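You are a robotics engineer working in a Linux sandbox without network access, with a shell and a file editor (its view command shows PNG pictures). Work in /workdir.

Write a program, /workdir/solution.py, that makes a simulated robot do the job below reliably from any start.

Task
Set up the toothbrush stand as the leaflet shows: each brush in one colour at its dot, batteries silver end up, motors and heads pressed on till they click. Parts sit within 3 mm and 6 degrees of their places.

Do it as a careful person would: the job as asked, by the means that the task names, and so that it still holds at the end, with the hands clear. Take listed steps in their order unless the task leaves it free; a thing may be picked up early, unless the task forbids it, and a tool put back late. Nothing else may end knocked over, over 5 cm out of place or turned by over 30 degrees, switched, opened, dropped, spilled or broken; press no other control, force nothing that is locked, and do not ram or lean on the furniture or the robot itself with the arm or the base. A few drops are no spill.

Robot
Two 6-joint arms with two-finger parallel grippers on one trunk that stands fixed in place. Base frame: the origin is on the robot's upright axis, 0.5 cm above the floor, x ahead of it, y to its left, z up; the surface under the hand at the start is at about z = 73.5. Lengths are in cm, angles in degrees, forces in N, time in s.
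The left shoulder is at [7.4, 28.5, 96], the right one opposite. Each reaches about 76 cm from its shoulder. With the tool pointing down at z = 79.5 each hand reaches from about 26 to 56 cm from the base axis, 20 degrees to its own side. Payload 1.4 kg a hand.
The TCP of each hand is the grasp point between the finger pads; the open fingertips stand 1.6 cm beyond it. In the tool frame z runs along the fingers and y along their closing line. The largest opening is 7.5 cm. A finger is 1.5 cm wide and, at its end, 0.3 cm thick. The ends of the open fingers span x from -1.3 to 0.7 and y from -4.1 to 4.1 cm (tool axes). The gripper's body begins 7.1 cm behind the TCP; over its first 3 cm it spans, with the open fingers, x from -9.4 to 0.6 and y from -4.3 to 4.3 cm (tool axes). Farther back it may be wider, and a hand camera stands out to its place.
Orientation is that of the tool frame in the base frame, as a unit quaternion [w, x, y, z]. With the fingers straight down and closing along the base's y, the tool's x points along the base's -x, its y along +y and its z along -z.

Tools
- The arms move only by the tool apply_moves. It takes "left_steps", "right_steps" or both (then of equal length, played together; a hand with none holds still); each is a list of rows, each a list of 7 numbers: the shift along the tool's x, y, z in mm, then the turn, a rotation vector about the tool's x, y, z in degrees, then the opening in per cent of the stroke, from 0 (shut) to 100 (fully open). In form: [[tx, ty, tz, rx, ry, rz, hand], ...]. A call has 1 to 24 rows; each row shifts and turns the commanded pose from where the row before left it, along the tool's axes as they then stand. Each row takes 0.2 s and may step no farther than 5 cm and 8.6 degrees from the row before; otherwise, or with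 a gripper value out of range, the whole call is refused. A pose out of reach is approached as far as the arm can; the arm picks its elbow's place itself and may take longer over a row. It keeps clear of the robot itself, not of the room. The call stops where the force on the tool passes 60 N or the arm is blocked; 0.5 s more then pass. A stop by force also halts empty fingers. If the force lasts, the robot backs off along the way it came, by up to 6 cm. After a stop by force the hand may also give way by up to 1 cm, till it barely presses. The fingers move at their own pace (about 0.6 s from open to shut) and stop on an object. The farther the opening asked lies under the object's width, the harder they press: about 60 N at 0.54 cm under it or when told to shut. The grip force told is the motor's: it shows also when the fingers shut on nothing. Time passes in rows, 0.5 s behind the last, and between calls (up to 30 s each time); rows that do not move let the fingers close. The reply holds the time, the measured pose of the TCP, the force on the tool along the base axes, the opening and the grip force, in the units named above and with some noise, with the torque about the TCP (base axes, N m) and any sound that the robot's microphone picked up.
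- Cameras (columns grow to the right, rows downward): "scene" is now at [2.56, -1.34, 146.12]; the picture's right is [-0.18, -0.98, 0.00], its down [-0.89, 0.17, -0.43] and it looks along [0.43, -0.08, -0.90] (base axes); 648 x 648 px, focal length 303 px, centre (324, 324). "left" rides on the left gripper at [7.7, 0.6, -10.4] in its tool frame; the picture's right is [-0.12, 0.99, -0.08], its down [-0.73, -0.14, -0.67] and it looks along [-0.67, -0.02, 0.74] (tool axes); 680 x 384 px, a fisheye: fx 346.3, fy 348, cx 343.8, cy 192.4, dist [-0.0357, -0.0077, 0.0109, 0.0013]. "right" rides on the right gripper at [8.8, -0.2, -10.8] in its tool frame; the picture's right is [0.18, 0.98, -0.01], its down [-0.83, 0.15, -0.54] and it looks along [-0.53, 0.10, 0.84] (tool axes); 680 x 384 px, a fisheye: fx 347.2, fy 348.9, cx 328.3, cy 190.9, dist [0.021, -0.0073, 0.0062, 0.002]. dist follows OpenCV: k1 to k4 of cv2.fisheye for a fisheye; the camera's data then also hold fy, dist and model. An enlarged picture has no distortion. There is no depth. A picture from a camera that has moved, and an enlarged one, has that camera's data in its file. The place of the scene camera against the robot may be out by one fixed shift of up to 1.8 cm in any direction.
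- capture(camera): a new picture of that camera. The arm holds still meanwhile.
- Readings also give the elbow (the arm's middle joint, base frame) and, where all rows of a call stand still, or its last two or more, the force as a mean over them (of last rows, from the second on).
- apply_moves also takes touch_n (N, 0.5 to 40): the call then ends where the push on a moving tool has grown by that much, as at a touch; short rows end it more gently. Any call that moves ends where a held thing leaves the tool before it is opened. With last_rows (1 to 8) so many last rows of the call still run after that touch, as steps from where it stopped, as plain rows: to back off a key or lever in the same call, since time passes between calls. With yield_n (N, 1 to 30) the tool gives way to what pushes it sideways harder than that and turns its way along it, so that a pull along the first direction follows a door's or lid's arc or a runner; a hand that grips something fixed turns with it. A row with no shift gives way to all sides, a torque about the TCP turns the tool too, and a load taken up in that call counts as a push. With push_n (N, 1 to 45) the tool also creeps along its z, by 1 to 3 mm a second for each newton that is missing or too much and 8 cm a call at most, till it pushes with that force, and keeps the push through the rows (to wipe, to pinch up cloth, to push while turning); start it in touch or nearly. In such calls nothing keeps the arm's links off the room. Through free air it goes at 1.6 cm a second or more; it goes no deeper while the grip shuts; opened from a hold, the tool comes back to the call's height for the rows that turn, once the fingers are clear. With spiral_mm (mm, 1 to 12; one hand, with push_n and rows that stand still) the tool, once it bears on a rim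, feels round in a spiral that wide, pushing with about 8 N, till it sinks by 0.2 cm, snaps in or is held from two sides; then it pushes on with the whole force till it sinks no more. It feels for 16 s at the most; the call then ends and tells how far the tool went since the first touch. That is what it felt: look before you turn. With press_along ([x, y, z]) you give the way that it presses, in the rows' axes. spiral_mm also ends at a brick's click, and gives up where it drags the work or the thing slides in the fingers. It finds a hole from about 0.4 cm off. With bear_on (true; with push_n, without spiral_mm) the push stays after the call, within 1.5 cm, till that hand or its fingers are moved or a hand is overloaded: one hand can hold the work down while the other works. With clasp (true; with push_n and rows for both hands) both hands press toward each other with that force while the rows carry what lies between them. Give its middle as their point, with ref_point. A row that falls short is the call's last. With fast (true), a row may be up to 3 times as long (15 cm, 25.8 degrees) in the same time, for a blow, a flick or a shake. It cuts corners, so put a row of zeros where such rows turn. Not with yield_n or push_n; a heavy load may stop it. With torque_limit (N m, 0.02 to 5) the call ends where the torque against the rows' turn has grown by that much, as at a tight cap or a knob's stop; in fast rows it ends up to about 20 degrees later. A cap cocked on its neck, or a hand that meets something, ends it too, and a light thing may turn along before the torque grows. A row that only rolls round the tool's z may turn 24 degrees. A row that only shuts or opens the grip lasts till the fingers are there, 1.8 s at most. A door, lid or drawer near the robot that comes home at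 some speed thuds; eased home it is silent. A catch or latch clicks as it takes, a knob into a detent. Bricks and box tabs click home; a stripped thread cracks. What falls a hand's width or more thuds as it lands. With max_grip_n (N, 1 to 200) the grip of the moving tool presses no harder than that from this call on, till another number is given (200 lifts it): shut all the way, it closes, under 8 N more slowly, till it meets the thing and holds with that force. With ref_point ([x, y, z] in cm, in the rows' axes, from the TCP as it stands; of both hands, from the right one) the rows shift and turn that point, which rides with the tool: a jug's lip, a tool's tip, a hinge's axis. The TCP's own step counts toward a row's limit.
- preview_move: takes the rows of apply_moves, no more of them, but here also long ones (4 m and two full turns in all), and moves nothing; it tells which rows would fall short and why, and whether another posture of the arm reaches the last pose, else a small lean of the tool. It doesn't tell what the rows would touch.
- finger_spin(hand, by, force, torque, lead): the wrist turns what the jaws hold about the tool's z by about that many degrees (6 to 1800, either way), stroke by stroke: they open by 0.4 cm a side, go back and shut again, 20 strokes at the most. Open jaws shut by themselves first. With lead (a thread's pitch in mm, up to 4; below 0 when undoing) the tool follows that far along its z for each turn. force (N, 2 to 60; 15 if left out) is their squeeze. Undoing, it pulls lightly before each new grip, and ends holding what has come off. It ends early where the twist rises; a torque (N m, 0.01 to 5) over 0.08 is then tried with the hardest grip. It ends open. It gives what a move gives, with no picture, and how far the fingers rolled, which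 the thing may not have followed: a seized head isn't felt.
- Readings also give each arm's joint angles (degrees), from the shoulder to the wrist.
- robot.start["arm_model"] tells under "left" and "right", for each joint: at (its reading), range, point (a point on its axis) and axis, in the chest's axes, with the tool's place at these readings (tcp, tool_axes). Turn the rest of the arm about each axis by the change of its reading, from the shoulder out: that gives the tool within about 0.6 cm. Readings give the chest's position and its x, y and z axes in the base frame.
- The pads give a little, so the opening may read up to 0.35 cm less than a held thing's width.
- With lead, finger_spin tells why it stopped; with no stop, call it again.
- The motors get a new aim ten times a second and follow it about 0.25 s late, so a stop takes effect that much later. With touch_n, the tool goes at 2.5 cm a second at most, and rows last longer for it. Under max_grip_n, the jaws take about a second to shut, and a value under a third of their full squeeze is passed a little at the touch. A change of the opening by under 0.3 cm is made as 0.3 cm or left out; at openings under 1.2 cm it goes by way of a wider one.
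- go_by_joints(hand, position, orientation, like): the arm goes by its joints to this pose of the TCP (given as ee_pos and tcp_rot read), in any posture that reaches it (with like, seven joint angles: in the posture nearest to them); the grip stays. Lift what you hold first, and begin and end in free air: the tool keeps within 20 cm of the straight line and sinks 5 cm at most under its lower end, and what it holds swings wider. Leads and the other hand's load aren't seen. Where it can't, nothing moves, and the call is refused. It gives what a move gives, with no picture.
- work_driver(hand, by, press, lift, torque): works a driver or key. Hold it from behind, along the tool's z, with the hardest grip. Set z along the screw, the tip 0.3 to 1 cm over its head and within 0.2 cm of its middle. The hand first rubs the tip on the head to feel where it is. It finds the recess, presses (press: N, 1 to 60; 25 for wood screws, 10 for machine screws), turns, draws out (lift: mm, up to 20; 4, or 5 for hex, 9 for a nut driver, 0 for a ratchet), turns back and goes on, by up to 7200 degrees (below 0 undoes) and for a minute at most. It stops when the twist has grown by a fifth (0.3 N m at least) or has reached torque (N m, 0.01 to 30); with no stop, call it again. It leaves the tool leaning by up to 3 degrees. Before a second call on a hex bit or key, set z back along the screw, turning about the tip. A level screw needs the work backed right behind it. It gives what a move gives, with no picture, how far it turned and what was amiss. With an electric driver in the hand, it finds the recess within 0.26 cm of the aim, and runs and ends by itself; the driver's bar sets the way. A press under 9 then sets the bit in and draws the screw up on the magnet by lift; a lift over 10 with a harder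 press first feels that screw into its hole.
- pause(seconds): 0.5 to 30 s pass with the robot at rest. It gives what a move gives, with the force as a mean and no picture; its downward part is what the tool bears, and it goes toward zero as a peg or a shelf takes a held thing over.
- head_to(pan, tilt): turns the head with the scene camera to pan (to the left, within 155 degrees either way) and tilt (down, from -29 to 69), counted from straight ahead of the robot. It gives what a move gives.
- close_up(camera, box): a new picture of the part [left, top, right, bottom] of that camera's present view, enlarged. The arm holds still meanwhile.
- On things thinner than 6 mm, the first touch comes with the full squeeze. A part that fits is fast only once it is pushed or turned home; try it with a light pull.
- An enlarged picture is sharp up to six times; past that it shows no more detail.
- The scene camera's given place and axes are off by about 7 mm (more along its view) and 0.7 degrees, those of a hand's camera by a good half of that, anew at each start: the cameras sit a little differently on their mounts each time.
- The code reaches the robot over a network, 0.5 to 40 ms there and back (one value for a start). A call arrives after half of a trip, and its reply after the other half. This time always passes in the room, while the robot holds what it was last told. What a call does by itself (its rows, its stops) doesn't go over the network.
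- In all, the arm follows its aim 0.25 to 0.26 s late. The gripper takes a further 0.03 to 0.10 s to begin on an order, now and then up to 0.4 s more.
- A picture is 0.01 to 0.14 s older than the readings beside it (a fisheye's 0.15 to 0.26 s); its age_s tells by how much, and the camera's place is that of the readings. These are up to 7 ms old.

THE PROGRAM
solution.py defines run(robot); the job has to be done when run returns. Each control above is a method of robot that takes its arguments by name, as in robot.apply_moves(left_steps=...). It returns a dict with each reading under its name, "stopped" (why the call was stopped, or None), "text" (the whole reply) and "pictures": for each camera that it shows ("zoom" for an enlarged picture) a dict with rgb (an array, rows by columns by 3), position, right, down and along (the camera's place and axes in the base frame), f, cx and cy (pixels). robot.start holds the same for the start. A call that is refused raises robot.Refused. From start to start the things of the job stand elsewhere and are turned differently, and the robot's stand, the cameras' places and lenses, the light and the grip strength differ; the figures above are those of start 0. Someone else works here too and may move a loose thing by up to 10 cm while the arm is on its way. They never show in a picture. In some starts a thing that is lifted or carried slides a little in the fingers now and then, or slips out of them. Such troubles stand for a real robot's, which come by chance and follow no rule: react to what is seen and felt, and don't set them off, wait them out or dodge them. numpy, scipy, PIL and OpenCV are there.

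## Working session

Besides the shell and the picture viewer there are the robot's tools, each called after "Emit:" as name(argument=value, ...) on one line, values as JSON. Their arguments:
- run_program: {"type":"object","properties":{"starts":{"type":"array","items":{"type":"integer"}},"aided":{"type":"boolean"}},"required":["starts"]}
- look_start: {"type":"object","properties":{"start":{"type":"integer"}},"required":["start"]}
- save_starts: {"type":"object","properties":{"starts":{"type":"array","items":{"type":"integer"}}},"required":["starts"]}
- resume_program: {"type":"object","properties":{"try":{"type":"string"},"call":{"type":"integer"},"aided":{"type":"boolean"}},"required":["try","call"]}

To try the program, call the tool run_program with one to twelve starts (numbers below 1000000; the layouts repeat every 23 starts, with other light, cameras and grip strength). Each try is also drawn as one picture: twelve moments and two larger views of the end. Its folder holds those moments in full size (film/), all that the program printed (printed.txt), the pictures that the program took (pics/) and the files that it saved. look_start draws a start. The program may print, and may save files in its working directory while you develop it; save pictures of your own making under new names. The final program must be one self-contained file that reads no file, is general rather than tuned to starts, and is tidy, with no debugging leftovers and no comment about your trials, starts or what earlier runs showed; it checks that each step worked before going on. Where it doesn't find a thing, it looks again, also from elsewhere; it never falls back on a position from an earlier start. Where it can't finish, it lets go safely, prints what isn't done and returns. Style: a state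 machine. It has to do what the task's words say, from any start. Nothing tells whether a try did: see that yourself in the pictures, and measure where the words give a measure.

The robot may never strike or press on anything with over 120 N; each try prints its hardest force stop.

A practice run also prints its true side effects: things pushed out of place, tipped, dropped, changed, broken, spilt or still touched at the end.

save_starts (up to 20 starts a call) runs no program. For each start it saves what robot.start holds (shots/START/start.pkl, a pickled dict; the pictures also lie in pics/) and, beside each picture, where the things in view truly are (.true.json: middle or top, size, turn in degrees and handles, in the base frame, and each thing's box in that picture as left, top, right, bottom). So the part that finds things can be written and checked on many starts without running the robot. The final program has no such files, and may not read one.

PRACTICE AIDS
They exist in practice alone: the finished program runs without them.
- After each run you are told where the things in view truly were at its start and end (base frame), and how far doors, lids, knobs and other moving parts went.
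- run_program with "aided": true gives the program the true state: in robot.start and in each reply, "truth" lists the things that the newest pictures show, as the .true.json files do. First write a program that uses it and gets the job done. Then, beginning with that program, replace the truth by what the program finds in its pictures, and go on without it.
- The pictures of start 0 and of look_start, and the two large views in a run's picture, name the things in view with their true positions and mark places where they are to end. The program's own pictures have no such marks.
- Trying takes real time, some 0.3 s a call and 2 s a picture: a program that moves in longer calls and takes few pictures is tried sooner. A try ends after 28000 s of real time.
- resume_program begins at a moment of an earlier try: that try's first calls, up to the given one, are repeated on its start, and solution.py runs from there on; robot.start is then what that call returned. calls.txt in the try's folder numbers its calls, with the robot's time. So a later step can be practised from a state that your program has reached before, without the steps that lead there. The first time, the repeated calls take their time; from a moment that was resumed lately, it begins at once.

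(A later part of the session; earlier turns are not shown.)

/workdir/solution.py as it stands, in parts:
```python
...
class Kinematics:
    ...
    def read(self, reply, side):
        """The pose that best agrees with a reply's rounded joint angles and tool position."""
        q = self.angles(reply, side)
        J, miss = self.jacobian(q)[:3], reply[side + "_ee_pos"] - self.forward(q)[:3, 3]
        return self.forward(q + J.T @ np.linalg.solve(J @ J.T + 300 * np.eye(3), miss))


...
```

View /workdir/dev/a.png

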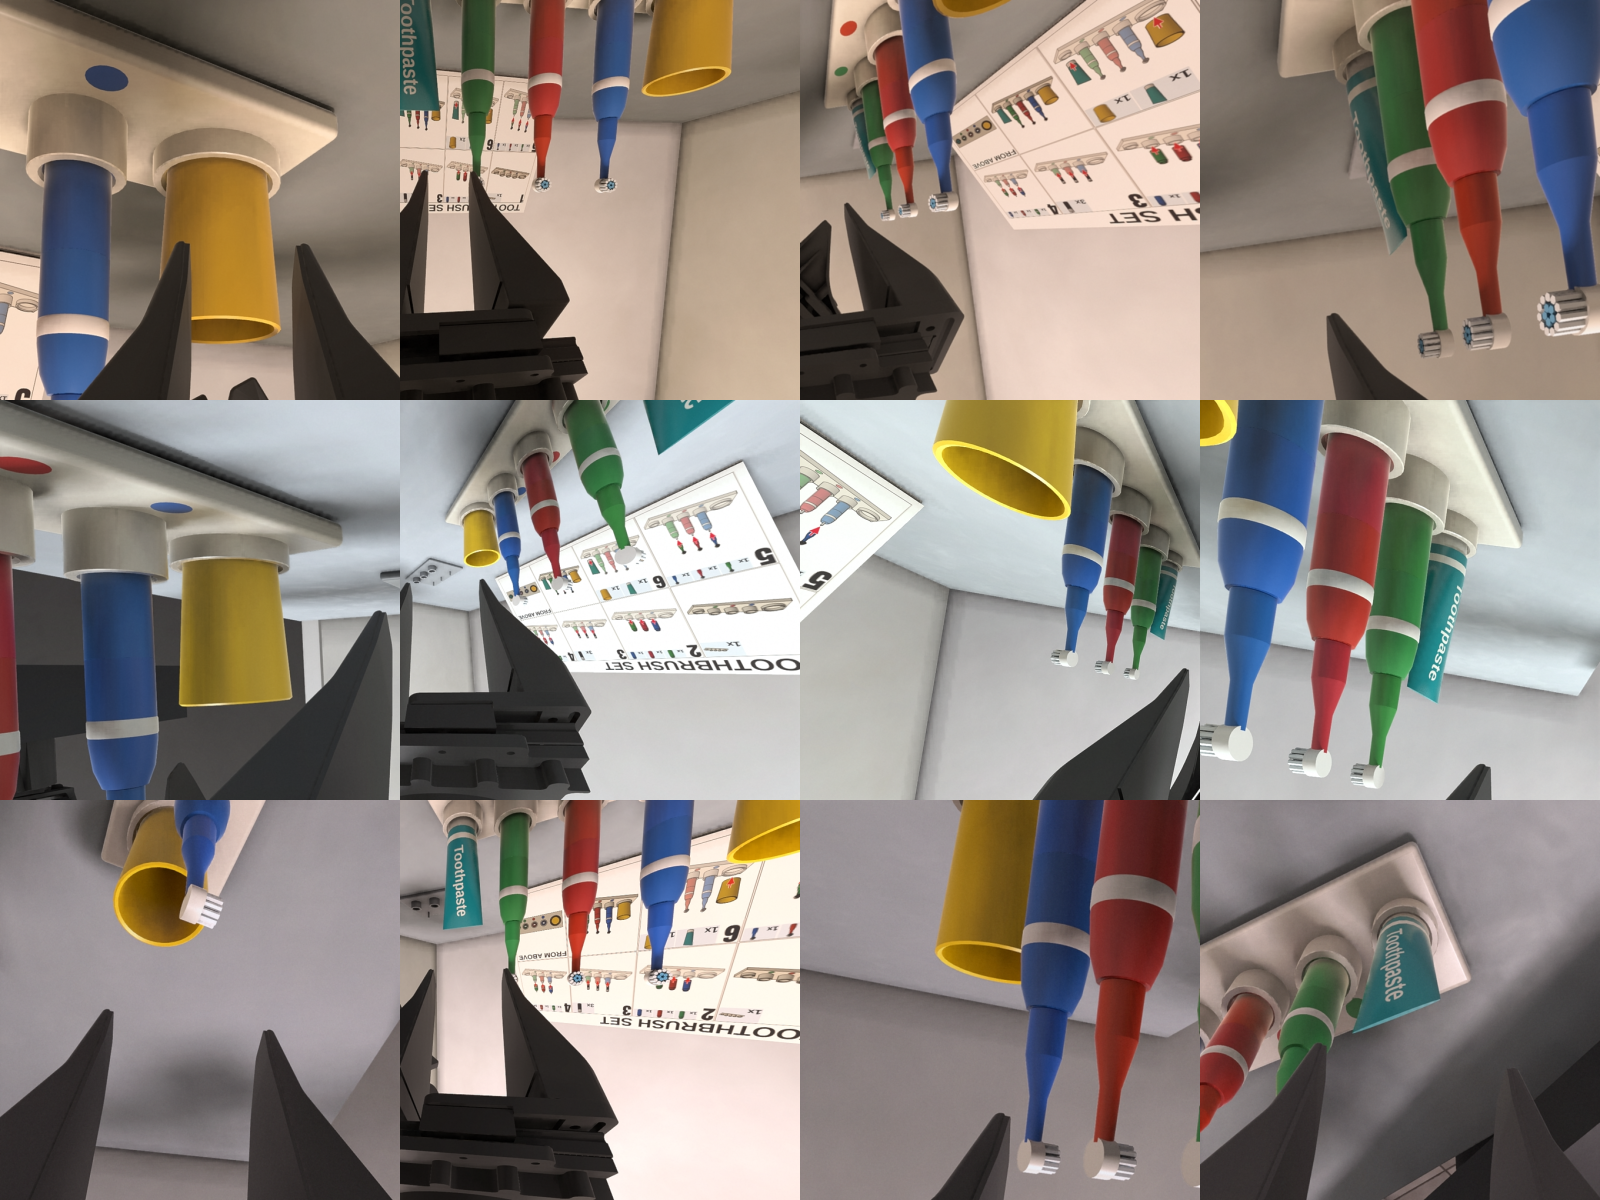

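```bash
cd /workdir && cmp solution.py runs/058_start1081/solution.py && cmp solution.py runs/059_start1094/solution.py && python3 -c "import ast;ast.parse(open('solution.py').read());print('same file, parses')"; grep -h -v "The stand is set up" runs/05[89]_*/printed.txt; grep -l "The stand is set up" runs/05[89]_*/printed.txt | wc -l
```

```text
same file, parses
inspect: the arm fell short
carry: the arm fell short
grasp: the red motor isn't where it was
grasp: the fingers don't get around the tube
insert: the red motor doesn't go in
check: the tube isn't home yet
16
```

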